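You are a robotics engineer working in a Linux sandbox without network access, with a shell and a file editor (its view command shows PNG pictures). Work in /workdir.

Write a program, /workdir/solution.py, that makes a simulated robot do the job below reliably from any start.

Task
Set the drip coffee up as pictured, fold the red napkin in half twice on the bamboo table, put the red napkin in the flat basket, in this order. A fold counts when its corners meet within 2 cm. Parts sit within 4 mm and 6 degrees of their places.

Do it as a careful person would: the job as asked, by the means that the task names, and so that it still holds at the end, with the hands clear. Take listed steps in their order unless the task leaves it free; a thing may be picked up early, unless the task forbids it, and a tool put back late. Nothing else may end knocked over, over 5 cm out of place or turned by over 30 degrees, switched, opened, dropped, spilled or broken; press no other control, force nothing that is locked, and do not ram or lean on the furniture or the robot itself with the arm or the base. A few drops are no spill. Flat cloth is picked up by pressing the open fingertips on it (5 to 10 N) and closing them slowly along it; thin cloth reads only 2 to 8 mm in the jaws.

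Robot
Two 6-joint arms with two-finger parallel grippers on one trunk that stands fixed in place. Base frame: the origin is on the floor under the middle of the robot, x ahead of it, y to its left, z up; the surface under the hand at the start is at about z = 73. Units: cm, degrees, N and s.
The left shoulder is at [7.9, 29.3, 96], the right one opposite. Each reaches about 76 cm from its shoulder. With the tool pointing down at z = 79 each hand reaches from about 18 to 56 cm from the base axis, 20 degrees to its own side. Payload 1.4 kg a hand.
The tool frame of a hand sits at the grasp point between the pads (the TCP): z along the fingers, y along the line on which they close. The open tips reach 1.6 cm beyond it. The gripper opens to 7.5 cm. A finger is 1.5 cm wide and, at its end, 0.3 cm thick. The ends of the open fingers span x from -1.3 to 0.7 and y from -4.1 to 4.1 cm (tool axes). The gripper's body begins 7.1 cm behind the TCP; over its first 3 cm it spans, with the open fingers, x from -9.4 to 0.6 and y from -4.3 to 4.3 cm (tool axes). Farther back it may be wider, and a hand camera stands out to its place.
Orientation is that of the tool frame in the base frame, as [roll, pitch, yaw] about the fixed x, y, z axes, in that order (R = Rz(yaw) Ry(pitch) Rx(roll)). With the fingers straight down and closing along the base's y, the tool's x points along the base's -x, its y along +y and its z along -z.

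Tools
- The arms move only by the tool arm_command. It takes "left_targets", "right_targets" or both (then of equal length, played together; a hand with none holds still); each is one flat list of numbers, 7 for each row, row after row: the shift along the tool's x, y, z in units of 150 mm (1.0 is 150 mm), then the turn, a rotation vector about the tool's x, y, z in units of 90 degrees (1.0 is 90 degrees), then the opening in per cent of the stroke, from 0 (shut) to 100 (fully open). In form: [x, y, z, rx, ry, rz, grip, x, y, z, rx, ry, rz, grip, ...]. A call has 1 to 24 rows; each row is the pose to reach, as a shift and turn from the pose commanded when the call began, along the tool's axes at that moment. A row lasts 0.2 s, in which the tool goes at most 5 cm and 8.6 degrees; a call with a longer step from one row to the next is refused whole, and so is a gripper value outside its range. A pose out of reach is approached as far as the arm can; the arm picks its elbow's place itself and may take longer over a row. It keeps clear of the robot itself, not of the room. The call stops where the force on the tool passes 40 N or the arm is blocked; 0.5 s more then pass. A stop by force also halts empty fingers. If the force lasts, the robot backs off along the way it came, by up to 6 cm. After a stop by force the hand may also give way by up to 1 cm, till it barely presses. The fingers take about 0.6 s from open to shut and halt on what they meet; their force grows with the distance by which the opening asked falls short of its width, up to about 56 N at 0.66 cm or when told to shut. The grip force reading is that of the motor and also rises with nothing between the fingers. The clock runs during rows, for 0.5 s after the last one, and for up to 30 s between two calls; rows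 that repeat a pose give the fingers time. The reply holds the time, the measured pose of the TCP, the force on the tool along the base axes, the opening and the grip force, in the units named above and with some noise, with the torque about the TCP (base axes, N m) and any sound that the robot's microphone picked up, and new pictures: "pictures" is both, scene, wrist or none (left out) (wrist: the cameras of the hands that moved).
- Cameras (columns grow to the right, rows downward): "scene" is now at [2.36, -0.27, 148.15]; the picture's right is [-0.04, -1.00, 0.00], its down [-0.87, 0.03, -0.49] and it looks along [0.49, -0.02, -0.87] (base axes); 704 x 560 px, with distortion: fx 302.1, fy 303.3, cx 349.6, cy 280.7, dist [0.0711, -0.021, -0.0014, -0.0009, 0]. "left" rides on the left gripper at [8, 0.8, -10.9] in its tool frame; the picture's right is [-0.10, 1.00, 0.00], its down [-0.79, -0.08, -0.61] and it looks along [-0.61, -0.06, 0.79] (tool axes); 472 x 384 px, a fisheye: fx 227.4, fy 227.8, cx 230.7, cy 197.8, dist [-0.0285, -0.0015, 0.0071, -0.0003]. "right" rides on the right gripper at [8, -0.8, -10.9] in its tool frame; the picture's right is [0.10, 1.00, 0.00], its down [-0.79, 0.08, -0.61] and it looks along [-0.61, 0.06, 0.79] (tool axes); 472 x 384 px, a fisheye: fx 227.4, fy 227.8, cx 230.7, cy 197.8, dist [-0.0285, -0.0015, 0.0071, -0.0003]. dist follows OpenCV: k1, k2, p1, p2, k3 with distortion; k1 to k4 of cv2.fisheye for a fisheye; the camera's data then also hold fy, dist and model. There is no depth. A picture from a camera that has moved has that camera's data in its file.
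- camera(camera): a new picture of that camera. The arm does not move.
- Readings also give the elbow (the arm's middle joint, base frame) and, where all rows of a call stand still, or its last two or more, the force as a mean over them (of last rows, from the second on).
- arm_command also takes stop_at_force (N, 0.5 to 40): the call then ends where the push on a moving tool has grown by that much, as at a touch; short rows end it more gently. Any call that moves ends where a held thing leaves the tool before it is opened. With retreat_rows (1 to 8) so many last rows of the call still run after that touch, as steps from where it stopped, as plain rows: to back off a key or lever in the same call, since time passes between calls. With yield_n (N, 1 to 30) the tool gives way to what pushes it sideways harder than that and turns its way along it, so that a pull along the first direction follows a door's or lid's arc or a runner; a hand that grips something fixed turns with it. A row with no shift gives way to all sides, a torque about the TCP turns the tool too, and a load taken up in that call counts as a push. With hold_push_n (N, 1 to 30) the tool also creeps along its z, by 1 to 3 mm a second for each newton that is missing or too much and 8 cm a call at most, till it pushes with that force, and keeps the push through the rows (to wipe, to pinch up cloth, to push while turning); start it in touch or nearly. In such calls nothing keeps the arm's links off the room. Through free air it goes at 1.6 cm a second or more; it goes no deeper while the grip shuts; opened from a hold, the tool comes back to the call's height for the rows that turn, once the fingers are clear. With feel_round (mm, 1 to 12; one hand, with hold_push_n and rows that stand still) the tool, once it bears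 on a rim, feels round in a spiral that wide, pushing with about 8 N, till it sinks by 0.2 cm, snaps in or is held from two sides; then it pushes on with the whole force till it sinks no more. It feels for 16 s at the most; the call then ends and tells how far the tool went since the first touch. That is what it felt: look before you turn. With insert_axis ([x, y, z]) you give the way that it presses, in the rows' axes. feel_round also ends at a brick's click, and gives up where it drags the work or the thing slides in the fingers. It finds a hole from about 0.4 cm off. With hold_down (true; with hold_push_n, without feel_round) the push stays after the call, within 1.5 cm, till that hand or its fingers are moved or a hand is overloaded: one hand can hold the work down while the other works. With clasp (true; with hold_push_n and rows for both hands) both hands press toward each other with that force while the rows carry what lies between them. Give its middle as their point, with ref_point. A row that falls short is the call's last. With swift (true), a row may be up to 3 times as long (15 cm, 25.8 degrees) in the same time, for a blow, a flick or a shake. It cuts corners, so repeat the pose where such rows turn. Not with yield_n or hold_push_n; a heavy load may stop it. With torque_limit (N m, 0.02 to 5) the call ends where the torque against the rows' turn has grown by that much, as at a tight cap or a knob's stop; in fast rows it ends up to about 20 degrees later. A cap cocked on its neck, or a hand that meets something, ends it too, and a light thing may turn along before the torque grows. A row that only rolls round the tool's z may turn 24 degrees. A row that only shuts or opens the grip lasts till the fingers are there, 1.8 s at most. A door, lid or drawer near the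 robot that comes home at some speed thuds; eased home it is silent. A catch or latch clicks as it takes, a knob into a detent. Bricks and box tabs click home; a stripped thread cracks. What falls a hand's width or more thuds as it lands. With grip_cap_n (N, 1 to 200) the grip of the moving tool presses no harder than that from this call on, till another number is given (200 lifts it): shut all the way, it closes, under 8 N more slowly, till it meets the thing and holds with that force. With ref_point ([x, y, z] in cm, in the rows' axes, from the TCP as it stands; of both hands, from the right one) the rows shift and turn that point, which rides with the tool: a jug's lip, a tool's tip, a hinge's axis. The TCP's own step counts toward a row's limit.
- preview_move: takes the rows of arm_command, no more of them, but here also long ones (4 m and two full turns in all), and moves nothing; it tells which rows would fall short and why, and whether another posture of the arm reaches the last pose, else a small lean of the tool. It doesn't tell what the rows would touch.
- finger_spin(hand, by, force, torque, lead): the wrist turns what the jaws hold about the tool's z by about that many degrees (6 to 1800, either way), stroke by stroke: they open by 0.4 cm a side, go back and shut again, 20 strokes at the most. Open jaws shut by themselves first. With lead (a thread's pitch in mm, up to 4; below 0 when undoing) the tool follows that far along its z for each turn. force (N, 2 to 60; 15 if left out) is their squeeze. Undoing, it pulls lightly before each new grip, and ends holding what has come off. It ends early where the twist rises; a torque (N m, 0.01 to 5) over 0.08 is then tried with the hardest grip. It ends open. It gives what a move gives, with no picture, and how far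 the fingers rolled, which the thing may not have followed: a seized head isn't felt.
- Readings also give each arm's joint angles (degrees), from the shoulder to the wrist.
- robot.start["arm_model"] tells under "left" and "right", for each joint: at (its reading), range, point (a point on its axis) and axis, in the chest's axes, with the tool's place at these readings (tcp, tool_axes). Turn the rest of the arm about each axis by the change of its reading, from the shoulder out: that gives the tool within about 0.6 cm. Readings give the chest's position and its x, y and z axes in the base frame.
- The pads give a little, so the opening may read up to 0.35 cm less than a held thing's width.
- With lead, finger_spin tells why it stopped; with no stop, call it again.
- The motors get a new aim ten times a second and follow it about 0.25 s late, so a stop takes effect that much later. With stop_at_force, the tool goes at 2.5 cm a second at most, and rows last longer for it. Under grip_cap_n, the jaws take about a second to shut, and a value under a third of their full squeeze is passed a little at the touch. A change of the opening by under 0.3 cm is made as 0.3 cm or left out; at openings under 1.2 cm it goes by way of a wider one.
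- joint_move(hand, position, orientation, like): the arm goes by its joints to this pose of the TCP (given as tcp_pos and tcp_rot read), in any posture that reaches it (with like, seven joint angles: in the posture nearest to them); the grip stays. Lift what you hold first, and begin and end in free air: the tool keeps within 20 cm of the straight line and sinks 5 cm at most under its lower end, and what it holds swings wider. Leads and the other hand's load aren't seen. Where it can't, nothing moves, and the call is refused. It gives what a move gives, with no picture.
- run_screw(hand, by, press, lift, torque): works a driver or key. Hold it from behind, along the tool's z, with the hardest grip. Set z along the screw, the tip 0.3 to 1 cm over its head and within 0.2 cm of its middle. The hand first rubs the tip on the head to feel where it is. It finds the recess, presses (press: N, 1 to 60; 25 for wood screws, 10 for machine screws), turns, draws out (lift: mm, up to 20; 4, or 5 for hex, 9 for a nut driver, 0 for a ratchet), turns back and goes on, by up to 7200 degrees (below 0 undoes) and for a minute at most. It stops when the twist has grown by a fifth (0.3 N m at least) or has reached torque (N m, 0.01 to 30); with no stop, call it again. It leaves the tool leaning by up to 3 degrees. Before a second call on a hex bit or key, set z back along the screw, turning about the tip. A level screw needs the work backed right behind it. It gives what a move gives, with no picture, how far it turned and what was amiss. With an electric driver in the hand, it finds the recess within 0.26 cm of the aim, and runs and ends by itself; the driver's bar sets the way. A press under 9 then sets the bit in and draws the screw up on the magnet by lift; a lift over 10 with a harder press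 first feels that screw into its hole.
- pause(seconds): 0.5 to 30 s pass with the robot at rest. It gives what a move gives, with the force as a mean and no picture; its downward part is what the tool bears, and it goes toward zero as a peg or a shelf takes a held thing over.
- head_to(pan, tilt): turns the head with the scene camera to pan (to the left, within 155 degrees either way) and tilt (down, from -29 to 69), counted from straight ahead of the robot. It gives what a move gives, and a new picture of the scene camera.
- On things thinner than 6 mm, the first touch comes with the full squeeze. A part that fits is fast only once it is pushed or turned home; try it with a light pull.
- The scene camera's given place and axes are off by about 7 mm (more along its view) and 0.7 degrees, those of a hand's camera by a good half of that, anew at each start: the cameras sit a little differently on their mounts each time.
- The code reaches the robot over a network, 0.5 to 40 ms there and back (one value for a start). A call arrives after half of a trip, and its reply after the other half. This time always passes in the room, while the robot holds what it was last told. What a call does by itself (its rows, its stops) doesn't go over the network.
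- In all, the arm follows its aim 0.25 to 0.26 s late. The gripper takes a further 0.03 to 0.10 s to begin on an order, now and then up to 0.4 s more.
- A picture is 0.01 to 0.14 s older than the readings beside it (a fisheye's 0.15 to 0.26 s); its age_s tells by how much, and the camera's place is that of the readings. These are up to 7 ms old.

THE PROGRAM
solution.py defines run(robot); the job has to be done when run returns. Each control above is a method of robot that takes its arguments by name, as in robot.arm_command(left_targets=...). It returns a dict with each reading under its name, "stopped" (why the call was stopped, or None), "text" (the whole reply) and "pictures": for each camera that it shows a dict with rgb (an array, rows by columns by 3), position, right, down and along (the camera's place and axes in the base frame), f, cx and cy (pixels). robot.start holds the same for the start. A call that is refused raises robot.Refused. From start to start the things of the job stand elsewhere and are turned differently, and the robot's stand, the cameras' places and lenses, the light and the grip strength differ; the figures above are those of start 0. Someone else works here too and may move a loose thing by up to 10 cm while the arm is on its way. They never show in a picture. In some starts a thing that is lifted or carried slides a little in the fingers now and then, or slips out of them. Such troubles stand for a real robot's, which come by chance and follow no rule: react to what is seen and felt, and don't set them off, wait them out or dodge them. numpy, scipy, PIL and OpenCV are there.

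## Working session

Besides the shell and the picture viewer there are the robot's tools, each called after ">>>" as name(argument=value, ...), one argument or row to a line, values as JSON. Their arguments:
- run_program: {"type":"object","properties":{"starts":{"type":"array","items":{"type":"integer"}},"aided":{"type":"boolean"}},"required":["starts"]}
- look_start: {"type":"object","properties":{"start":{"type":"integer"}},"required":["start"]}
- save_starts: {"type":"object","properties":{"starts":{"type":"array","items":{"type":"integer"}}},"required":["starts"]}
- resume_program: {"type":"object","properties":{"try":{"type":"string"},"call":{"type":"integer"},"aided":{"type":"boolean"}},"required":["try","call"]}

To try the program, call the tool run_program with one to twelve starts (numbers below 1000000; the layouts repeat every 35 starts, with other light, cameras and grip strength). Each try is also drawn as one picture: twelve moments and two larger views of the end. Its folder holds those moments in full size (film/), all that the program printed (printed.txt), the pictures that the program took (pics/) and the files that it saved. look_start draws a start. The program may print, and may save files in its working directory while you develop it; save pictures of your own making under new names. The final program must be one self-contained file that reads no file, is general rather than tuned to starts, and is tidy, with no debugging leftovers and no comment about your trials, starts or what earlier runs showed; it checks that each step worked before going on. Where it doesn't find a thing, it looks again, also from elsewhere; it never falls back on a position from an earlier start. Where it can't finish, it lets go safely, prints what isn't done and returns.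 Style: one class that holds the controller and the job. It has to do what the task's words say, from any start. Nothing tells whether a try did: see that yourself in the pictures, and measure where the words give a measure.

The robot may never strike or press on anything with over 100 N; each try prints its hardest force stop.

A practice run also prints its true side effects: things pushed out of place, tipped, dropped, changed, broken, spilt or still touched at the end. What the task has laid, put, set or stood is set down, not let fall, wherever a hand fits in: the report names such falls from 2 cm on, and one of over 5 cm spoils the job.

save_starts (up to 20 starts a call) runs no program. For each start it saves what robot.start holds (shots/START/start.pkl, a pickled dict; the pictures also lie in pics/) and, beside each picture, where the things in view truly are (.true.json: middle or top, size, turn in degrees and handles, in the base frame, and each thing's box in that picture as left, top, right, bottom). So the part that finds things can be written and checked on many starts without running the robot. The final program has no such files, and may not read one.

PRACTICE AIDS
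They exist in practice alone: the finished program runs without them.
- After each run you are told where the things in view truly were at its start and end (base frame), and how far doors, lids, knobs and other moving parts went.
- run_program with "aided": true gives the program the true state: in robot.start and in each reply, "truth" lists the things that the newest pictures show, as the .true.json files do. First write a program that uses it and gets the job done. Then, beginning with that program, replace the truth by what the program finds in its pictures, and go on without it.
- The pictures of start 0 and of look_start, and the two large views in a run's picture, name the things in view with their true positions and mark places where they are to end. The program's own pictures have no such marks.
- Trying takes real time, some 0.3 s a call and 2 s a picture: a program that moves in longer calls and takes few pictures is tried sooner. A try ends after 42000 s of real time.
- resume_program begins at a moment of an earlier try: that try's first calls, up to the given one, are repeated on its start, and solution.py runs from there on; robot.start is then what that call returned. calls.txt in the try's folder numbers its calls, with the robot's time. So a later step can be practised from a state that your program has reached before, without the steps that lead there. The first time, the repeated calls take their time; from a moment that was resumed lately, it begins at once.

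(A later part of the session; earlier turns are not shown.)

```bash
cd /workdir && cat src/10_geom.py src/45_cloth.py src/35_search.py
```

```text
"""Sets up the drip coffee, folds the red napkin twice and lays it in the flat basket.

The arms' readings are off by degrees, so one Kalman filter holds the errors of the arms and the
cameras together with the poses of the things. Each picture updates it by fitting the things' edges.
Units are cm and degrees; a pose is a 4 x 4 matrix.
"""
import contextlib
import itertools

import cv2
import numpy as np
from numpy.linalg import norm

TABLE = 73.0
SIDE = {'left': -1, 'right': 1}
JOINT_LOW = np.array([-148, -88, 14, -88, 2, -118])
JOINT_HIGH = np.array([173, 118, 175, 88, 178, 118])
STROKE = 7.5
TIP = 1.6


# ---------------------------------------------------------------- poses and the arm's kinematics

def turn(axis, angle):
    c, s = np.cos(np.radians(angle)), np.sin(np.radians(angle))
    i, j = (axis + 1) % 3, (axis + 2) % 3
    pose = np.eye(4)
    pose[i, i], pose[i, j], pose[j, i], pose[j, j] = c, -s, s, c
    return pose


def shift(x=0.0, y=0.0, z=0.0):
    pose = np.eye(4)
    pose[:3, 3] = x, y, z
    return pose


def invert(pose):
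    back = np.eye(4)
    back[:3, :3] = pose[:3, :3].T
    back[:3, 3] = -pose[:3, 3] @ pose[:3, :3]
    return back


def carry(pose, points):
    return np.asarray(points) @ pose[:3, :3].T + pose[:3, 3]


def twist(vector):
    """The pose for a shift and a rotation vector."""
    pose = shift(*vector[:3])
    pose[:3, :3] = cv2.Rodrigues(np.radians(np.asarray(vector[3:], float)))[0]
    return pose


def untwist(pose):
    axis = np.array([pose[2, 1] - pose[1, 2], pose[0, 2] - pose[2, 0], pose[1, 0] - pose[0, 1]]) / 2
    sine = max(norm(axis), 1e-12)
    angle = np.degrees(np.arctan2(sine, (np.trace(pose) - 2) / 2))
    return np.concatenate([pose[:3, 3], axis * angle / sine])


def blend(start, end, share):
    return start @ twist(untwist(invert(start) @ end) * share)


def heading(vector):
    return np.degrees(np.arctan2(vector[1], vector[0]))


def tool_pose(point, yaw, lean=0.0):
    """Fingers down, then leaning so that they point toward the heading yaw."""
    return shift(*point) @ turn(2, yaw) @ turn(1, 180 - lean)


FLANGE_TO_TOOL = shift(16.63, 0, -4.4) @ turn(1, 90)


def links(hand, q):
    """The poses of the arm's six joints and of the tool."""
    s = SIDE[hand]
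    steps = [shift(6, -30 * s, 96) @ turn(2, s * q[0]), shift(2) @ turn(1, q[1]),
             shift(z=26.4) @ turn(1, q[2] - 90), shift(24.5, 0, 6) @ turn(1, q[3]),
             shift(7.4) @ turn(2, s * (90 - q[4])), turn(0, s * q[5]), FLANGE_TO_TOOL]
    return list(itertools.accumulate(steps, np.matmul))


def joints(hand, pose):
    """The joint angles for a tool pose; out of reach, the elbow is straight."""
    s = SIDE[hand]
    wrist = shift(-6, 30 * s, -96) @ pose @ invert(FLANGE_TO_TOOL)
    swing = heading(wrist[:2, 3])
    wrist = turn(2, -swing) @ wrist
    yaw, pitch = np.degrees(np.arcsin(np.clip(wrist[1, 0], -1, 1))), heading([wrist[0, 0], -wrist[2, 0]])
    roll = heading((turn(2, -yaw) @ turn(1, -pitch) @ wrist)[1:3, 1])
    out, _, up = wrist[:3, 3] - [2, 0, 0] - 7.4 * turn(1, pitch)[:3, 0]
    upper, fore = 26.4, np.hypot(24.5, 6)
    bend = np.arccos(np.clip((out ** 2 + up ** 2 - upper ** 2 - fore ** 2) / (2 * upper * fore), -1, 1))
    shoulder = heading([up, out]) - heading([upper + fore * np.cos(bend), fore * np.sin(bend)])
    elbow = np.degrees(bend) + heading([24.5, 6])
    return np.array([s * swing, shoulder, elbow, pitch - shoulder - elbow + 90, 90 - s * yaw, s * roll])


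# The robot keeps balls of these radii round its wrist, gripper, fingers and camera clear of itself.
GUARD = np.array([6.5, 8.5, 8.8, 7, 4.4])
# An arm's shape as balls: the link that each rides on, its place there and its radius.
ARM_BALLS = np.array([[1, 0, 0, 22, 6.5], [2, 2, 0, 5, 7.5], [2, 11, 0, 6, 5.5], [2, 19, 0, 6, 5.3], [3, 1, 0, 0.5, 5.2],
                      [4, 0, 0, 6, 4.3], [4, 0, 0, 0, 4], [6, -4.4, 0, -15, 3.8], [6, -2, 0, -1.5, 2.2],
                      *([6, x, y, -7.5, 2.8] for x in (-2, -7) for y in (-3.5, 0, 3.5)),
                      [6, 9, 0, -12.4, 2.4], [6, 4, 0, -13, 1.5]])


def room_between(poses):
    """How far the two arms keep apart."""
    on, places, radii = ARM_BALLS[:, 0].astype(int), ARM_BALLS[:, 1:4], ARM_BALLS[:, 4]
    chains = (np.array(links(hand, joints(hand, poses[hand])))[on, :3] for hand in SIDE)
    left, right = (np.einsum('nij,nj->ni', chain[..., :3], places) + chain[..., 3] for chain in chains)
    return (norm(left[:, None] - right, axis=2) - radii[:, None] - radii).min()


def body_room(hand, q):
    """How far the wrist and the hand keep from the robot's own cross beam and shoulder post."""
    chain = links(hand, q)
    points = np.vstack([chain[3][:3, 3], chain[4][:3, 3], carry(chain[6], [[-4.4, 0, -9], [-2, 0, -3], [7, 0, -11]])])
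    beam = norm(np.maximum(abs(points - [0, 0, 83.2]) - [15, 42.5, 0.45], 0), axis=1)
    post = np.hypot(norm(points[:, :2] - [6, -30 * SIDE[hand]], axis=1) - 4, np.maximum(abs(points[:, 2] - 92) - 7, 0))
    return (np.minimum(beam, post) - GUARD).min()


def leeway(hand, pose):
    """Degrees to the nearest joint limit; the last of the elbow's stretch and the robot's body count as limits."""
    q = joints(hand, pose)
    return min((q - JOINT_LOW).min(), (JOINT_HIGH - q).min(), (q[2] - 26) / 2, 2 * body_room(hand, q) - 2)


def joint_loads(hand, q):
    """The torques (N m) of the arm's own weight."""
    chain = links(hand, q)
    spots = [link[:3, 3] for link in chain]
    masses = [(1, 1.5, (spots[1] + spots[2]) / 2), (2, 1.0, (spots[2] + spots[3]) / 2),
              (3, 0.5, (spots[3] + spots[4]) / 2), (5, 0.9, carry(chain[6], [-3, 0, -9]))]
    s = SIDE[hand]
    loads = []
    for i, (axis, sign) in enumerate([(2, s), (1, 1), (1, 1), (1, 1), (2, -s), (0, s)]):
        lever = sum(kg * (middle - spots[i]) for link, kg, middle in masses if link >= i)
        loads.append(sign * chain[i][:3, axis] @ np.cross(lever, [0, 0, -0.0981]))
    return np.array(loads)


def derive(function, x, used, step=0.01):
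    """A function's value and its Jacobian, which is worked out in the used columns only."""
    value = function(x)
    slope = np.zeros((len(value), len(x)))
    for i in used:
        moved = x.copy()
        moved[i] += step
        slope[:, i] = (function(moved) - value) / step
    return value, slope


# ---------------------------------------------------------------- how the hands hold cloth

TIPS = np.array([0.2, 0, TIP])
SQUARE = 30.3
CHECK = SQUARE / 15


def tips_pose(spot, yaw, lean, roll=0.0):
    """The tool's pose with its fingertips at a spot; a roll tilts it sideways."""
    return shift(*spot) @ turn(2, yaw) @ turn(0, roll) @ turn(1, 180 - lean) @ shift(*-TIPS)


def strain(hand, pose, gap, poses):
    """What speaks against a pose: joint limits, reach and nearby things."""
    q = joints(hand, pose)
    short = norm((links(hand, q)[-1] - pose)[:3, 3])
    room = clearance([pose], gap, poses, ('table', 'basket'))
    return max(6 - leeway(hand, pose), 0) ** 2 / 5 + 3 * short + 3 * max(1.5 - room, 0) ** 2


def ease(aims, poses, guesses=None, level=(), fixed=None, gap=0.0, upright=10):
    """For each hand's spot and yaw, the least swing, lean and roll that reach it with ease; and their cost.

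    The hands in level keep both fingertips equally high. fixed holds the pose of a hand that stays.
    """
    def tool(hand, tilt):
        return tips_pose(aims[hand][0], aims[hand][1] + tilt[0], *tilt[1:])

    def own_cost(hand, tilt):
        weights = [1 / 15, 1 / 8, 0] if hand in level else [1 / 30, 1 / 40, 1 / 30]
        return np.sum(((tilt - [0, upright, 0]) * weights) ** 2) + strain(hand, tool(hand, tilt), gap, poses)

    def crowding(tilts):
        tools = {**(fixed or {}), **{hand: tool(hand, tilt) for hand, tilt in tilts.items()}}
        return 3 * max(margin - room_between(tools), 0) ** 2 if len(tools) > 1 else 0

    margin = 1.8 + 0.2 * max(np.ptp([spot for spot, _ in aims.values()], axis=0).max() - 14, 0)
    tilts = {hand: np.array((guesses or {}).get(hand, (0, upright, 0)), float) * [1, 1, hand not in level] for hand in aims}
    costs = {hand: own_cost(hand, tilts[hand]) for hand in aims}
    crowd = crowding(tilts)
    for step in (12, 6, 3):
        for _ in range(6):
            before = sum(costs.values()) + crowd
            for hand, i, way in itertools.product(aims, range(3), (step, -step)):
                if i < 2 or hand not in level:
                    trial = {**tilts, hand: tilts[hand] + way * np.eye(3)[i]}
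                    cost = own_cost(hand, trial[hand])
                    if cost < costs[hand] + crowd and cost + (jam := crowding(trial)) < costs[hand] + crowd:
                        tilts, costs[hand], crowd = trial, cost, jam
            if sum(costs.values()) + crowd > before - 1e-6:
                break
    return {hand: tool(hand, tilts[hand]) for hand in aims}, tilts, sum(costs.values()) + crowd


def flat_frame(point, yaw):
    return shift(*point[:2], TABLE) @ turn(2, yaw)


def side_frame(left, right):
    """The frame in the middle of a side with these ends, x pointing into the cloth."""
    return flat_frame((left + right) / 2, heading(left - right) - 90)


def line_aims(frame, x, z, width, facings):
    """Each hand's spot and yaw for holding the ends of a line, x ahead of its frame and z over it."""
    return {hand: (carry(frame, [x, -SIDE[hand] * width / 2, z]), heading(frame[:2, 0]) + 90 * facing)
            for hand, facing in facings.items()}


def inward(corners, i):
    """The heading of the diagonal that leads from a corner into the cloth."""
    return heading(sum((other - corners[i]) / norm(other - corners[i]) for other in corners[[i - 1, i - 3]]))


def strip_site(poses, edge):
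    """Where the first fold's open side is laid: a frame with x toward the fold, so that the strip points at the robot."""
    site = flat_frame([0, 0], V['theta'] - 90)
    area = np.array([[x, y, 0] for x in np.linspace(0, 19, 5) for y in np.linspace(-15, 15, 7)])
    site = shift(max(edge + V['margin'], 26) - carry(site, area)[:, 0].min(), poses['server'][1, 3] + 10) @ site
    while any(distance(np.column_stack([carry(site, area), np.full(len(area), 2.5)]), name, pose) < 0
              for name, pose in poses.items() if name in RINGS):
        site = shift(y=1) @ site
    return site


def table_tint(picture):
    planes = picture['planes'][picture['clear'] > 0]
    wood = planes[(planes[:, 0] > 0.8) & (planes[:, 1] < -0.15) & (planes[:, 1] > -0.5)]
    return np.median(wood, axis=0) * [0, 1, 1] if len(wood) > 500 else np.array([0, -0.33, 0.12])


def likeness(picture, pose, name, offsets):
    """How well a thing's colours match, from 0 to 1, for each of many offsets in the camera's frame."""
    angles = np.arange(6) * np.pi / 3
    spots = np.array([[r * np.cos(a), r * np.sin(a), *rest] for r, *rest in COLOURS[name] for a in angles])
    seen = sample(picture['planes'], project(picture, carry(pose, spots[:, :3]) + offsets[:, None]))
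    miss = (seen - picture['tint'] - spots[:, 3:]) / [0.17, 0.13 if name == 'tea' else 0.06, 0.04]
    return np.exp(-(miss ** 2).sum(-1) / 4).mean(1)


def search_table(picture, camera, name):
    """Likely poses of a thing that stands anywhere on the table, the best match first."""
    step = 0.4 if name in BODIES else 0.8
    yaws = {'server': range(0, 180, 9), 'basket': range(0, 90, 9)}.get(name, [0])
    tile = np.array(list(itertools.product(np.arange(-6, 6, step), np.arange(-6, 6, step), [0])))
    seen, finds = invert(camera), []
    for x, y in itertools.product(range(24, 80, 12), range(-60, 42, 12)):
        colour = likeness(picture, seen @ shift(x, y, TABLE), name, tile @ seen[:3, :3].T)
        grid, colour = tile[colour > 0.2], colour[colour > 0.2]
        for yaw in yaws if len(grid) else []:
            pose = shift(x, y, TABLE) @ turn(2, yaw)
            edges = unhidden_edges(name, {name: pose}, camera[:3, 3])
            edges = edges if name in BODIES else edges[edges[:, 9] == STEP]
            score = colour * match(picture, seen @ pose, edges, grid @ seen[:3, :3].T, 3.5 * step)
            for _ in range(2):
                best = np.argmax(score)
                finds.append((score[best], shift(*grid[best]) @ pose))
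                score[norm(grid - grid[best], axis=1) < 3] = -1
    poses = []
    for score, pose in sorted(finds, key=lambda find: -find[0])[:200]:
        if score > 0.05 and all(norm(pose[:3, 3] - other[:3, 3]) > 2.5 for other in poses):
            poses.append(pose)
    return poses[:4] + [pose @ turn(2, 180) for pose in poses[:4] if name == 'server']


def find_on_table(picture, camera, name):
    """The search's poses, fitted and scored, the best first."""
    def edges_at(pose):
        return unhidden_edges(name, {name: camera @ pose}, camera[:3, 3])

    finds, none = [], np.zeros((1, 3))
    for pose in search_table(picture, camera, name):
        pose = fit_edges(picture, invert(camera) @ pose, np.diag([0.4, 0.4, 0.05, 0.3, 0.3, 4]) ** 2, edges_at)[0]
        score = match(picture, pose, edges_at(pose), none) * likeness(picture, pose, name, none)
        finds.append((score[0], camera @ pose))
    return sorted(finds, key=lambda find: -find[0])


# The spots of the table at which pictures are read for cloth and for the table's edge.
PITCH = 0.2
GRID = np.dstack(np.meshgrid(np.arange(12, 85, PITCH), np.arange(-68, 58, PITCH), TABLE + 0.2, indexing='ij'))


def from_above(picture, camera):
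    """The picture's planes at the grid's spots, with colours beyond the table's, and where they can be seen."""
    pixels = project(picture, carry(invert(camera), GRID))
    return sample(picture['planes'], pixels) - picture['tint'], sample(picture['clear'], pixels) > 0.9


def cloth_spots(picture, camera):
    """The spots that the largest patch of red and white check covers."""
    planes, clear = from_above(picture, camera)
    light, blue, red = np.moveaxis(planes, 2, 0)
    pink = (blue + 0.7 * red > 0.135) & (light + 1.5 * red > 0.35) & clear
    check = cv2.blur((pink & (red > 0.08)).astype(np.float32), (11, 11)) > 0.2
    mask = pink & (cv2.dilate(check.astype(np.uint8), np.ones((13, 13), np.uint8)) > 0)
    count, labels = cv2.connectedComponents(mask.astype(np.uint8))
    return GRID[labels == 1 + np.argmax(np.bincount(labels[mask] - 1, minlength=1))] if count > 1 else GRID[:0, 0]


def cloth_corners(spots):
    """The corners of a patch, counter-clockwise from the near left, and its frame."""
    (x, y), _, angle = cv2.minAreaRect(spots[:, :2].astype(np.float32))
    frame = shift(x, y, TABLE) @ turn(2, (angle + 45) % 90 - 45)
    return spots[np.argmax(carry(invert(frame), spots)[:, :2] @ np.sign(CORNERS[:, :2]).T, axis=0)], frame


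def table_edge(picture, camera, y):
    """How far ahead the table begins near y."""
    light = np.median(from_above(picture, camera)[0][:, abs(GRID[0, :, 1] - y) < 22, 0], axis=1)[:150]
    return GRID[3 + np.argmax((light[6:] - light[:-6]) * light[6:] ** 2), 0, 0]
```

```bash
cd /workdir && cat src/20_shapes.py src/40_plan.py tmp/mock.py tmp/dbg.py
```

```text
# ---------------------------------------------------------------- what the things look like

# How an edge shows: its kind, the weights of brightness, blueness and redness, and its half width.
STEP, RIDGE, CONTRAST, LEANING = range(4)
DARK = (STEP, 1.0, 0, 0, 0.06)
STEEL = (LEANING, 0.5, -1.6, 0.6, 0.08)
GLASS = (STEP, 0, -2.5, 2.5, 0.1)
GLASS_RIM = (RIDGE, 0.3, 1.5, -1.5, 0.25)
GREEN = (LEANING, 0.5, -0.5, 3.0, 0.14)
GREEN_RIM = (RIDGE, 0.3, 0, -2.5, 0.28)
WHITE_RIM = (RIDGE, 0.8, 0.4, 0, 0.25)
GROOVE = (RIDGE, -2.5, 0, 0, 0.3)
WICKER = (STEP, 1.3, 0, 0, 0.15)
ANY = (CONTRAST, 0.8, 1.0, 1.0, 0.08)
PINK = (STEP, 0, -1.5, -1.05, 0.15)

# The rings on the server, as x, y and inner radius in its own frame.
SEATS = {'tumbler': (-3.69, 0.0, 2.55), 'pot': (4.81, 3.6, 2.0), 'tea': (4.81, -3.6, 1.63)}
BOARD, RING_TOP, RING_WALL = 1.2, 1.9, 0.44

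# Level edges: look, the half that shows (1 near, -1 far, 0 both), radius, height, and, where they
# aren't zero, the middle and half the straight lengths. Each thing's origin is under its middle.
RINGS = {
    'server': [(DARK, 1, 2.03, 0.0, 0, 0, 6.43, 4.69), (DARK, -1, 2.05, 1.03, 0, 0, 6.4, 4.73)]
    + [(GROOVE, 1, r + RING_WALL, 1.44, x, y) for x, y, r in SEATS.values()]
    + [(GROOVE, -1, r, 1.54, x, y) for x, y, r in SEATS.values()],
    'basket': [(WICKER, 1, 1.7, 0.16, 0, 0, 8.23, 8.23), (WICKER, -1, 1.45, 2.15, 0, 0, 8.3, 8.3)],
    'phin': [(DARK, 0, 2.44, 6.05), (STEEL, 0, 3.68, 0.81)],
    'tea': [(WHITE_RIM, 0, 2.24, 4.13), (ANY, 1, 1.57, 0.07)],
    'pot': [(GREEN_RIM, 0, 1.94, 4.48), (GREEN, 1, 1.72, -0.05)],
    'lid': [(STEEL, 0, 2.9, 0.73), (DARK, -1, 0.74, 2.91), (DARK, 1, 0.74, 1.65)],
    'press': [(STEEL, 0, 2.29, 0.27)],
    'tumbler': [(GLASS_RIM, 0, 2.64, 7.7), (GLASS, 0, 2.17, 0.73), (GLASS, 1, 2.46, 0.07)],
}
# Side walls: look, then radius and height at the bottom and at the top.
WALLS = {
    'phin': [(ANY, 2.72, 1.4, 2.72, 5.2)],
    'tea': [(ANY, 2.08, 2.2, 2.32, 3.7)],
    'pot': [(GREEN, 1.83, 1.0, 2.0, 4.0)],
    'lid': [(DARK, 0.74, 1.7, 0.74, 2.9)],
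    'press': [(ANY, 0.61, 2.8, 0.61, 3.9)],
    'tumbler': [(GLASS, 2.52, 1.0, 2.78, 7.3)],
}
# The open napkin's corners, counter-clockwise from the near left, and how far the hem after each bows out.
CORNERS = np.array([[-15.44, 15.12, 0.15], [-14.91, -15.12, 0.15], [15.45, -15.12, 0.15], [14.9, 15.12, 0.15]])
BOWS = [[-0.39, -0.83, -1.17, -1.25, -1.12, -1.0, -0.96, -1.0, -0.94, -0.69, -0.31],
        [-0.11, -0.21, -0.12, 0.11, 0.39, 0.61, 0.63, 0.46, 0.2, 0.1, 0.02],
        [-0.03, -0.07, -0.04, 0.2, 0.57, 0.75, 0.7, 0.42, 0.15, 0.06, 0.06],
        [-0.36, -0.68, -0.84, -0.82, -0.64, -0.54, -0.47, -0.5, -0.55, -0.44, -0.24]]
# Rings of known colour: radius, height, brightness, and blueness and redness beyond the table's.
COLOURS = {
    'server': [(2.0, 1.0, 0.4, -0.05, 0.15), (5.5, 1.0, 0.4, -0.03, 0.13)],
    'basket': [(3.0, 0.4, 0.72, -0.05, 0.02), (6.0, 0.4, 0.72, -0.05, 0.02)],
    'phin': [(0.7, 6.0, 0.19, 0.29, -0.06), (1.6, 6.0, 0.19, 0.29, -0.06)],
    'tea': [(0.9, 3.3, 0.73, -0.3, -0.03), (1.4, 3.3, 0.73, -0.22, -0.03)],
    'pot': [(0.8, 3.8, 1.13, 0.23, -0.12), (1.94, 4.4, 0.92, 0.19, -0.14)],
    'lid': [(0.1, 2.5, 0.25, 0.34, -0.13), (2.1, 0.9, 0.7, 0.32, -0.12)],
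    'press': [(0.1, 2.0, 0.68, 0.3, -0.11), (1.5, 0.3, 0.7, 0.33, -0.13)],
    'tumbler': [(1.2, 0.8, 0.87, 0.11, -0.07), (1.5, 3.5, 0.9, 0.11, -0.08)],
}
# The room that each part takes, as cylinders: radius, bottom and top.
BODIES = {
    'tumbler': [(2.8, 0, 7.8)],
    'phin': [(2.7, 0, 6.1), (3.7, 0.5, 0.8)],
    'press': [(2.25, 0, 0.2), (0.25, 0, 2.7), (0.6, 2.7, 4.0)],
    'lid': [(2.9, 0, 0.7), (1.8, 0, 1.2), (0.7, 0, 3.1)],
    'pot': [(2.08, 0, 4.6)],
    'tea': [(1.55, 0, 1.5), (2.05, 1.5, 3.0), (2.33, 3.0, 4.2)],
}
HEIGHTS = {name: max(top for _, _, top in body) for name, body in BODIES.items()}
# A finger's outer edge on the camera's side and its inner edge on the far side, from the pad outward.
FINGER_BACK = np.array([[0.49, 0.33, 1.27], [0.5, 0.5, 0.37], [0.51, 0.64, -0.63], [0.52, 0.91, -1.63],
                        [0.54, 1.34, -2.63], [0.55, 1.74, -3.63], [0.56, 2.15, -4.63]])
FINGER_FACE = np.array([[-0.46, -0.02, 1.37], [-1.59, 0.02, 0.47], [-2.68, 0.08, -0.73], [-3.66, 0.14, -1.93],
                        [-4.7, 0.2, -3.13]])


# ---------------------------------------------------------------- room to move

# The coffee in the card's order: each part's support, its height on it, and how deep it dips in.
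STACKING = {'tumbler': ('server', BOARD, 0.7), 'phin': ('tumbler', 7.25, 0.55), 'press': ('phin', 1.95, 4.15),
            'lid': ('phin', 5.4, 0.7), 'pot': ('server', BOARD, 0.7), 'tea': ('server', BOARD, 0.7)}
# How each part is held: its width in the jaws and the height of the fingertips on it.
GRIPS = {'tumbler': (5.5, 5.2), 'phin': (5.4, 3.5), 'press': (1.2, 2.7), 'lid': (1.45, 1.8),
         'pot': (4.1, 2.3), 'tea': (4.6, 2.3)}
PAD = np.array([-0.35, 0, 0.9])
GRIP_FORCE = 35
# Flat things as rounded boxes: corner radius, bottom, top and half the straight lengths.
SLABS = {'server': [(2.07, 0, RING_TOP, 6.4, 4.7)], 'basket': [(1.5, 0, 2.4, 8.5, 8.5)],
         'napkin': [(0.1, 0, 0.1, 15, 15)], 'card': [(0.1, 0, 31, 5, 28)], 'table': [(0.1, -30, 0, 200, 200)]}
CARD = shift(8.3) @ turn(1, 28) @ shift(5)  # it leans back, close behind the server
HAND_BALLS = np.array([[x, y, -8.6, 1.3] for x in (-0.6, -4.4, -8.2) for y in (-3.9, 0, 3.9)]
                      + [[-4.4, 0, z, 3.3] for z in (-12, -17, -22)]
                      + [[8.7, 0.8, -12.2, 2.3], [8.7, -0.8, -12.2, 2.3], [5, 0, -13, 1.3], [2, 0, -13, 1.3]])
FINGER_BALLS = np.array([[0.7 - r - share * (2 - 2 * r + 0.86 * (TIP - z)), r, z, r] for share in (0, 0.5, 1)
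                         for z, r in ((1.4, 0.2), (0, 0.3), (-1.5, 0.45), (-3, 0.75), (-4.5, 1.1), (-6, 1.3))])


def opening(name):
    return min(GRIPS[name][0] + 2.2, STROKE)


def seat(name, poses):
    support, height, _ = STACKING[name]
    return poses[support] @ shift(*SEATS.get(name, (0, 0))[:2], height)


def supports(name):
    return {STACKING[name][0]} | supports(STACKING[name][0]) if name in STACKING else set()


def grip_pose(name, foot, yaw, lean):
    """The tool's pose for holding a part that stands upright at foot."""
    pose = tool_pose([0, 0, 0], yaw, lean)
    axis, lowest = carry(pose, PAD), carry(pose, [0.5, 0, TIP])
    return shift(*(foot - [axis[0], axis[1], lowest[2] - GRIPS[name][1]])) @ pose


def distance(balls, name, pose):
    """The least distance of balls (x, y, z, radius in the last axis) from a thing."""
    points = carry(invert(pose), balls[..., :3])
    least = np.inf
    for radius, bottom, top, *straight in BODIES.get(name) or SLABS[name]:
        out = norm(np.maximum(abs(points[..., :2]) - (straight or 0), 0), axis=-1) - radius
        up = np.maximum(points[..., 2] - top, bottom - points[..., 2])
        gap = np.hypot(np.maximum(out, 0), np.maximum(up, 0)) + np.minimum(np.maximum(out, up), 0)
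        least = min(least, (gap - balls[..., 3]).min())
    return least


def clearance(tools, gap, poses, spared=(), load=None):
    """The least distance of the hand from the things, over the given tool poses.

    load is a held part's name and pose in the tool. It and the fingers' ends may touch the spared things.
    """
    fingers = np.vstack([(FINGER_BALLS + [0, gap / 2, 0, 0]) * [1, side, 1, 1] for side in (1, -1)])
    ends, body = fingers[fingers[:, 2] > -2], np.vstack([fingers[fingers[:, 2] <= -2], HAND_BALLS])
    if load:
        rim = [[r * np.cos(a), r * np.sin(a), z] for r, bottom, top in BODIES[load[0]] for z in (bottom, top)
               for a in np.arange(10) * np.pi / 5]
        ends = np.vstack([ends, np.column_stack([carry(load[1], rim), np.zeros(len(rim))])])
    balls = np.vstack([body, ends])
    balls = np.array([np.column_stack([carry(tool, balls[:, :3]), balls[:, 3]]) for tool in tools])
    return min(distance(balls[:, :len(body)] if name in spared else balls, name, pose)
               for name, pose in poses.items() if not (load and name == load[0]))


def outward(hand, point):
    """The level direction from a shoulder to a point."""
    way = np.array([point[0] - 6, point[1] + 30 * SIDE[hand], 0])
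    return way / norm(way)


def best_yaw(hand, name, foot, lean, poses, spared, rise):
    """The merit and the yaw of the best way to come down on a part's place by rise."""
    options = [(-np.inf, 0.0)]
    for swing in range(-90, 91, 10):
        yaw = heading(outward(hand, foot)) + swing
        tools = [shift(z=z) @ grip_pose(name, foot, yaw, lean) for z in (0, rise / 2, rise)]
        slack = min(leeway(hand, tools[0]), leeway(hand, tools[2]))
        if slack > 2:
            room = clearance(tools, opening(name), poses, spared)
            merit = min(room, 1.2) * 2 + min(room, 3) * 0.3 + min(slack, 10) / 8 - abs(swing) / 150
            options.append((merit - 10 * (room < 0.4), yaw))
    return max(options)


def plan_part(name, poses, hands=SIDE):
    """The best merit, hand, lean, and yaws for taking and for setting a part; the merit is over 0 if it can be done."""
    others = {other: pose for other, pose in poses.items() if other != name}
    plans = []
    for hand, lean in itertools.product(hands, range(10, 57, 4)):
        down, yaw_down = best_yaw(hand, name, seat(name, poses)[:3, 3], lean, others, supports(name),
                                  STACKING[name][2] + 1)
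        if down > -5:
            up, yaw_up = best_yaw(hand, name, poses[name][:3, 3], lean, others, supports(name), 4)
            plans.append((min(up, down) + 0.2 * max(up, down) - lean / 50, hand, lean, yaw_up, yaw_down))
    return max(plans, default=(-np.inf, None, 0, 0, 0))


def plan_coffee(poses, names):
    """The merit of the worst step in setting up these parts."""
    poses, merits = dict(poses), []
    for name in names:
        merits.append(plan_part(name, poses)[0])
        poses[name] = seat(name, poses)
    return min(merits)


def steps_between(start, end, stride, angle):
    change = untwist(invert(start) @ end)
    return int(np.ceil(max(norm(change[:3]) / stride, norm(change[3:]) / angle, 1e-6)))


def plan_route(hand, hands, goal, gap, poses, spared=(), load=None):
    """Waypoints that rise, cross and come down, as low as the things allow; and their clearance."""
    def raised(pose, height, back):
        low, out = pose[2, 3], outward(hand, pose[:3, 3])
        pose = shift(*-back * out) @ shift(z=max(height - low, 0)) @ pose
        for _ in range(20):
            q = joints(hand, pose)
            step = (float(body_room(hand, q) < 2.5) - (q[2] < 30)) * out - [0, 0, q[3] > 85 and pose[2, 3] > low + 1]
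            if not step.any():
                break
            pose = shift(*step) @ pose
        return pose

    def apart(tools):
        return min(room_between({**hands, hand: tool}) for tool in tools)

    start = hands[hand]
    wanted = min(2.5, clearance([start, goal], gap, poses, spared, load) - 0.1)
    lowest, routes = max(start[2, 3], goal[2, 3]), []
    for height, (back, aside) in itertools.product(np.arange(lowest, max(lowest + 5, 103), 2), ((0, 0), (5, 0), (10, 0), (0, 10))):
        way = [start, raised(start, height, 0), raised(shift(y=-aside * SIDE[hand]) @ goal, height, back), goal]
        if back or aside:
            way.insert(3, raised(goal, min(height, goal[2, 3] + 4), 0))
        tools = [blend(a, b, share) for a, b in zip(way, way[1:])
                 for share in np.linspace(0, 1, steps_between(a, b, 1.5, 6) + 1)[1:]]
        over = [tool for tool in tools if min(norm((tool - end)[:2, 3]) for end in (start, goal)) > 1.5]
        room = min(clearance(tools, gap, poses, spared, load) - wanted,
                   clearance(over, gap, poses, (), load) - min(wanted, 1.5) if over else 0)
        room += min(0, min(leeway(hand, tool) for tool in tools) - 0.5)
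        room += min(0, apart(tools[::2]) - min(2.5, apart([start, goal]) - 0.2))
        routes.append((room, way[1:]))
        if room >= 0:
            break
    room, way = max(routes, key=lambda route: route[0])
    return way, room + wanted
# kinematic dry run of the napkin steps on layouts: worst joint leeway, hand-hand room, clearance
import sys,traceback
from plan2 import *
import core,re
src=open('/workdir/tmp/x2.py').read();V=eval(re.search(r'^V=(.*)$',src,re.M)[1]);core.V=V
def rpy(T):
    R=T[:3,:3];return [np.degrees(np.arctan2(R[2,1],R[2,2])),np.degrees(-np.arcsin(R[2,0])),np.degrees(np.arctan2(R[1,0],R[0,0]))]
class Fake:
    Refused=KeyError
    def __init__(s,P):
        s.P=P;s.T={h:tool_pose([22,-41*SIDE[h],100],-20*SIDE[h]) for h in SIDE};s.g={h:7.5 for h in SIDE};s.t=0;s.w={};s.start=s.rep();s.n=0
    def rep(s):
        r={'stopped':None,'text':'','clock':s.t,'pictures':{h:dict(position=[0,0,0],right=[1,0,0],down=[0,1,0],along=[0,0,1]) for h in (*SIDE,'scene')}}
        for h in SIDE: r.update({h+'_tcp_pos':s.T[h][:3,3],h+'_tcp_rot':rpy(s.T[h]),h+'_finger_gap':max(s.g[h],.2),h+'_joint angles':[0]*7,h+'_force':[0,0,0],h+'_moment':[0,0,0]})
        return r
    def arm_command(s,left_targets=None,right_targets=None,**o):
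        R={h:np.reshape(t,(-1,7)) for h,t in (('left',left_targets),('right',right_targets)) if t};T0=dict(s.T);s.n+=1
        w='>'.join(f.name for f in traceback.extract_stack() if f.name in Job.__dict__ and f.name not in('play','glide','go'))
        for i in range(len(next(iter(R.values())))):
            s.t+=.2
            for h,r in R.items():
                T=T0[h]@twist(r[i,:6]*np.repeat([15,90],3));d=untwist(invert(s.T[h])@T)
                if 'hold_push_n' not in o: assert norm(d[:3])<5 and norm(d[3:])<8.6,(w,d)
                if 'hold_push_n' in o: T=T@shift(z=max(carry(T,TIPS)[2]-73.1,0)/-T[2,2])
                s.T[h]=T;s.g[h]=r[i,6]*.075
                m=s.w.setdefault(w.split('>')[0],{})
                for k,v in ((h[0]+'lee',leeway(h,T)),(h[0]+'clr',clearance([T],s.g[h],s.P,('table','basket'))),('room',room_between(s.T))):
                    if v<m.get(k,(99,))[0]: m[k]=(v,w.split('>',1)[-1])
        return s.rep()
    def joint_move(s,**k): return s.rep()
    def head_to(s,**k): return s.rep()
class M(Job):
    def observe(s,*a): return set(FOUND)
    def spot_corner(s,h,f,*a): return np.zeros(3)
    def lever(s,*a): return 0
    def find_napkin(s):
        F=strip_site(s.poses(),s.edge);s.last=F,0;s.k=getattr(s,'k',0)+1;B=carry(F,[7,15,0])[0]-max(V['far'],s.edge+18)
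        C=carry(F,[[0,15,0],[0,-15,0],[15,-15,0],[15,15,0]] if s.k==1 else [[0,15-B,0],[0,-B,0],[15,-B,0],[15,15-B,0]])
        s.corners=cloth_corners(C)[0]
    def find_open_napkin(s): s.put('napkin',flat_frame(s.corners.mean(0),0),[0]*6);s.last=strip_site(s.poses(),s.edge),0
    def pressed(s,f,*a): s.note_=getattr(s,'note_','')+' '+str([s.tilts[h] for h in f])
def dry(k,steps=('first_fold','second_fold','stow')[:V['stop']],v=False):
    P,C,edge=world(k);f=Fake(P);j=M(f);j.x[:]=0;j.corners=C;j.edge=edge
    for n in FOUND: j.put(n,P[n],[0]*6)
    j.fixtures['card']=P['card'];out=''
    for st in steps:
        try: getattr(j,st)()
        except Exception: traceback.print_exc();break
        out+=' | '+st[:3]+' '+' '.join('%s %.1f %s'%(k,*x) for k,x in f.w[st].items() if x[0]<(2 if 'lee' in k else .3))
        if v: out+=' at %s'%j.last[0][:2,3]
    print(k,'t%.0f n%d'%(f.t,f.n),out,j.note_.replace('array',''),flush=True)
if __name__=='__main__':
    for a in sys.argv[1:]:
        if '=' in a: exec('V[%r]=%s'%tuple(a.split('=',1)))
        else: dry(int(a),v=True)


# ======== DEBUG WRAPPER (development only)
import pickle, time, sys, traceback, copy
np.set_printoptions(precision=2, suppress=True, linewidth=220)
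NM = {'server': 'coffee server', 'basket': 'flat basket', 'phin': 'phin cup', 'tea': 'small tea cup', 'pot': 'milk pot', 'lid': 'phin lid', 'press': 'phin press', 'tumbler': 'small tumbler'}
_fit = fit_edges
SHARES = []
def fit_edges(*a):
    r = _fit(*a); SHARES.append(r[1]); return r
class Dbg(Job):
    def __init__(s, robot):
        s.f = open('out.txt', 'w'); s.pk = open('log.pkl', 'wb'); s.truth = {}; s.n = 0; s.nobs = 0; s.t0 = time.time()
        Job.__init__(s, robot); s.take_truth(robot.start)
    def P(s, *a): print(*a, file=s.f, flush=True)
    def take_truth(s, r):
        for t in r.get('truth') or []: s.truth[t['name']] = t
    def where(s): return '>'.join(f.name for f in traceback.extract_stack() if f.name in Job.__dict__ and f.name not in ('run', 'note', 'play', 'glide', 'attempt', 'place', 'step', 'observe', 'go'))[-40:]
    def state(s): return copy.deepcopy({k: v for k, v in s.__dict__.items() if k not in ('robot', 'f', 'pk', 'pictures', 'reading')} | {'reading': {k: v for k, v in s.reading.items() if k not in ('pictures', 'text')}})
    def note(s, r):
        s.n += 1; s.take_truth(r); Job.note(s, r)
    def play(s, rows, look=False, **o):
        try: return Job.play(s, rows, look, **o)
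        finally: s.report(rows)
    def report(s, rows):
        r = s.reading
        for h in rows:
            s.P('#%d t%.0f w%.0f' % (s.n, r['clock'], time.time() - s.t0), s.where(), h[0], len(rows[h]), s.tool(h)[:3, 3], 'lag', (s.read(h) - s.aim[h])[:3, 3], 'F', r[h + '_force'], 'gap', r[h + '_finger_gap'], r[h + '_finger_force'], (r['stopped'] or ''.join(str(v) for k, v in r.items() if 'out of reach' in k))[:90])
    def see(s, c, name):
        k = len(SHARES); r = Job.see(s, c, name)
        if SHARES[k:]: s.line += ' %s%s%s' % (name[:3], {True: ':', False: '!', None: '?'}[r], '/'.join('%d' % (100 * v) for v in SHARES[k:]))
        return r
    def observe(s, c, p):
        pickle.dump(dict(i=s.nobs, n=s.n, where=s.where(), cam=c, pic={k: v for k, v in p.items() if k != 'rgb'}, png=cv2.imencode('.png', p['rgb'])[1], state=s.state()), s.pk); s.pk.flush()
        s.line = ''; r = Job.observe(s, c, p); extra = ''
        for name in STACKING:
            if name in s.anchor and name not in s.placed and all(n in s.anchor for n in supports(name)):
                d = s.pose(name)[:3, 3] - seat(name, s.poses())[:3, 3]; extra = ' | %s off %s tilt %.1f' % (name, d, s.off_seat(name)[2])
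                sup = STACKING[name][0]
                if NM[name] in s.truth and NM[sup] in s.truth:
                    def mid(n): return carry(s.pose(n), [0, 0, {'server': .95}.get(n) or max(b[2] for b in BODIES[n]) / 2])
                    extra += ' ERR %s ttilt %s' % (mid(name) - mid(sup) - np.subtract(s.truth[NM[name]]['centre'], s.truth[NM[sup]]['centre']), s.truth[NM[name]].get('tilt'))
                break
        s.P('  obs%d' % s.nobs, c[0], s.line, extra); s.nobs += 1
        return r
def run(robot):
    j = Dbg(robot); import builtins
    def pr(*a, **k):
        if 'file' not in k: j.P('>>', *a)
        else: builtins.print(*a, **k)
    globals()['print'] = pr
    try: j.run()
    except Exception:
        j.P(traceback.format_exc()); print(traceback.format_exc()[-100:])
    j.P('END', j.n, time.process_time())
```

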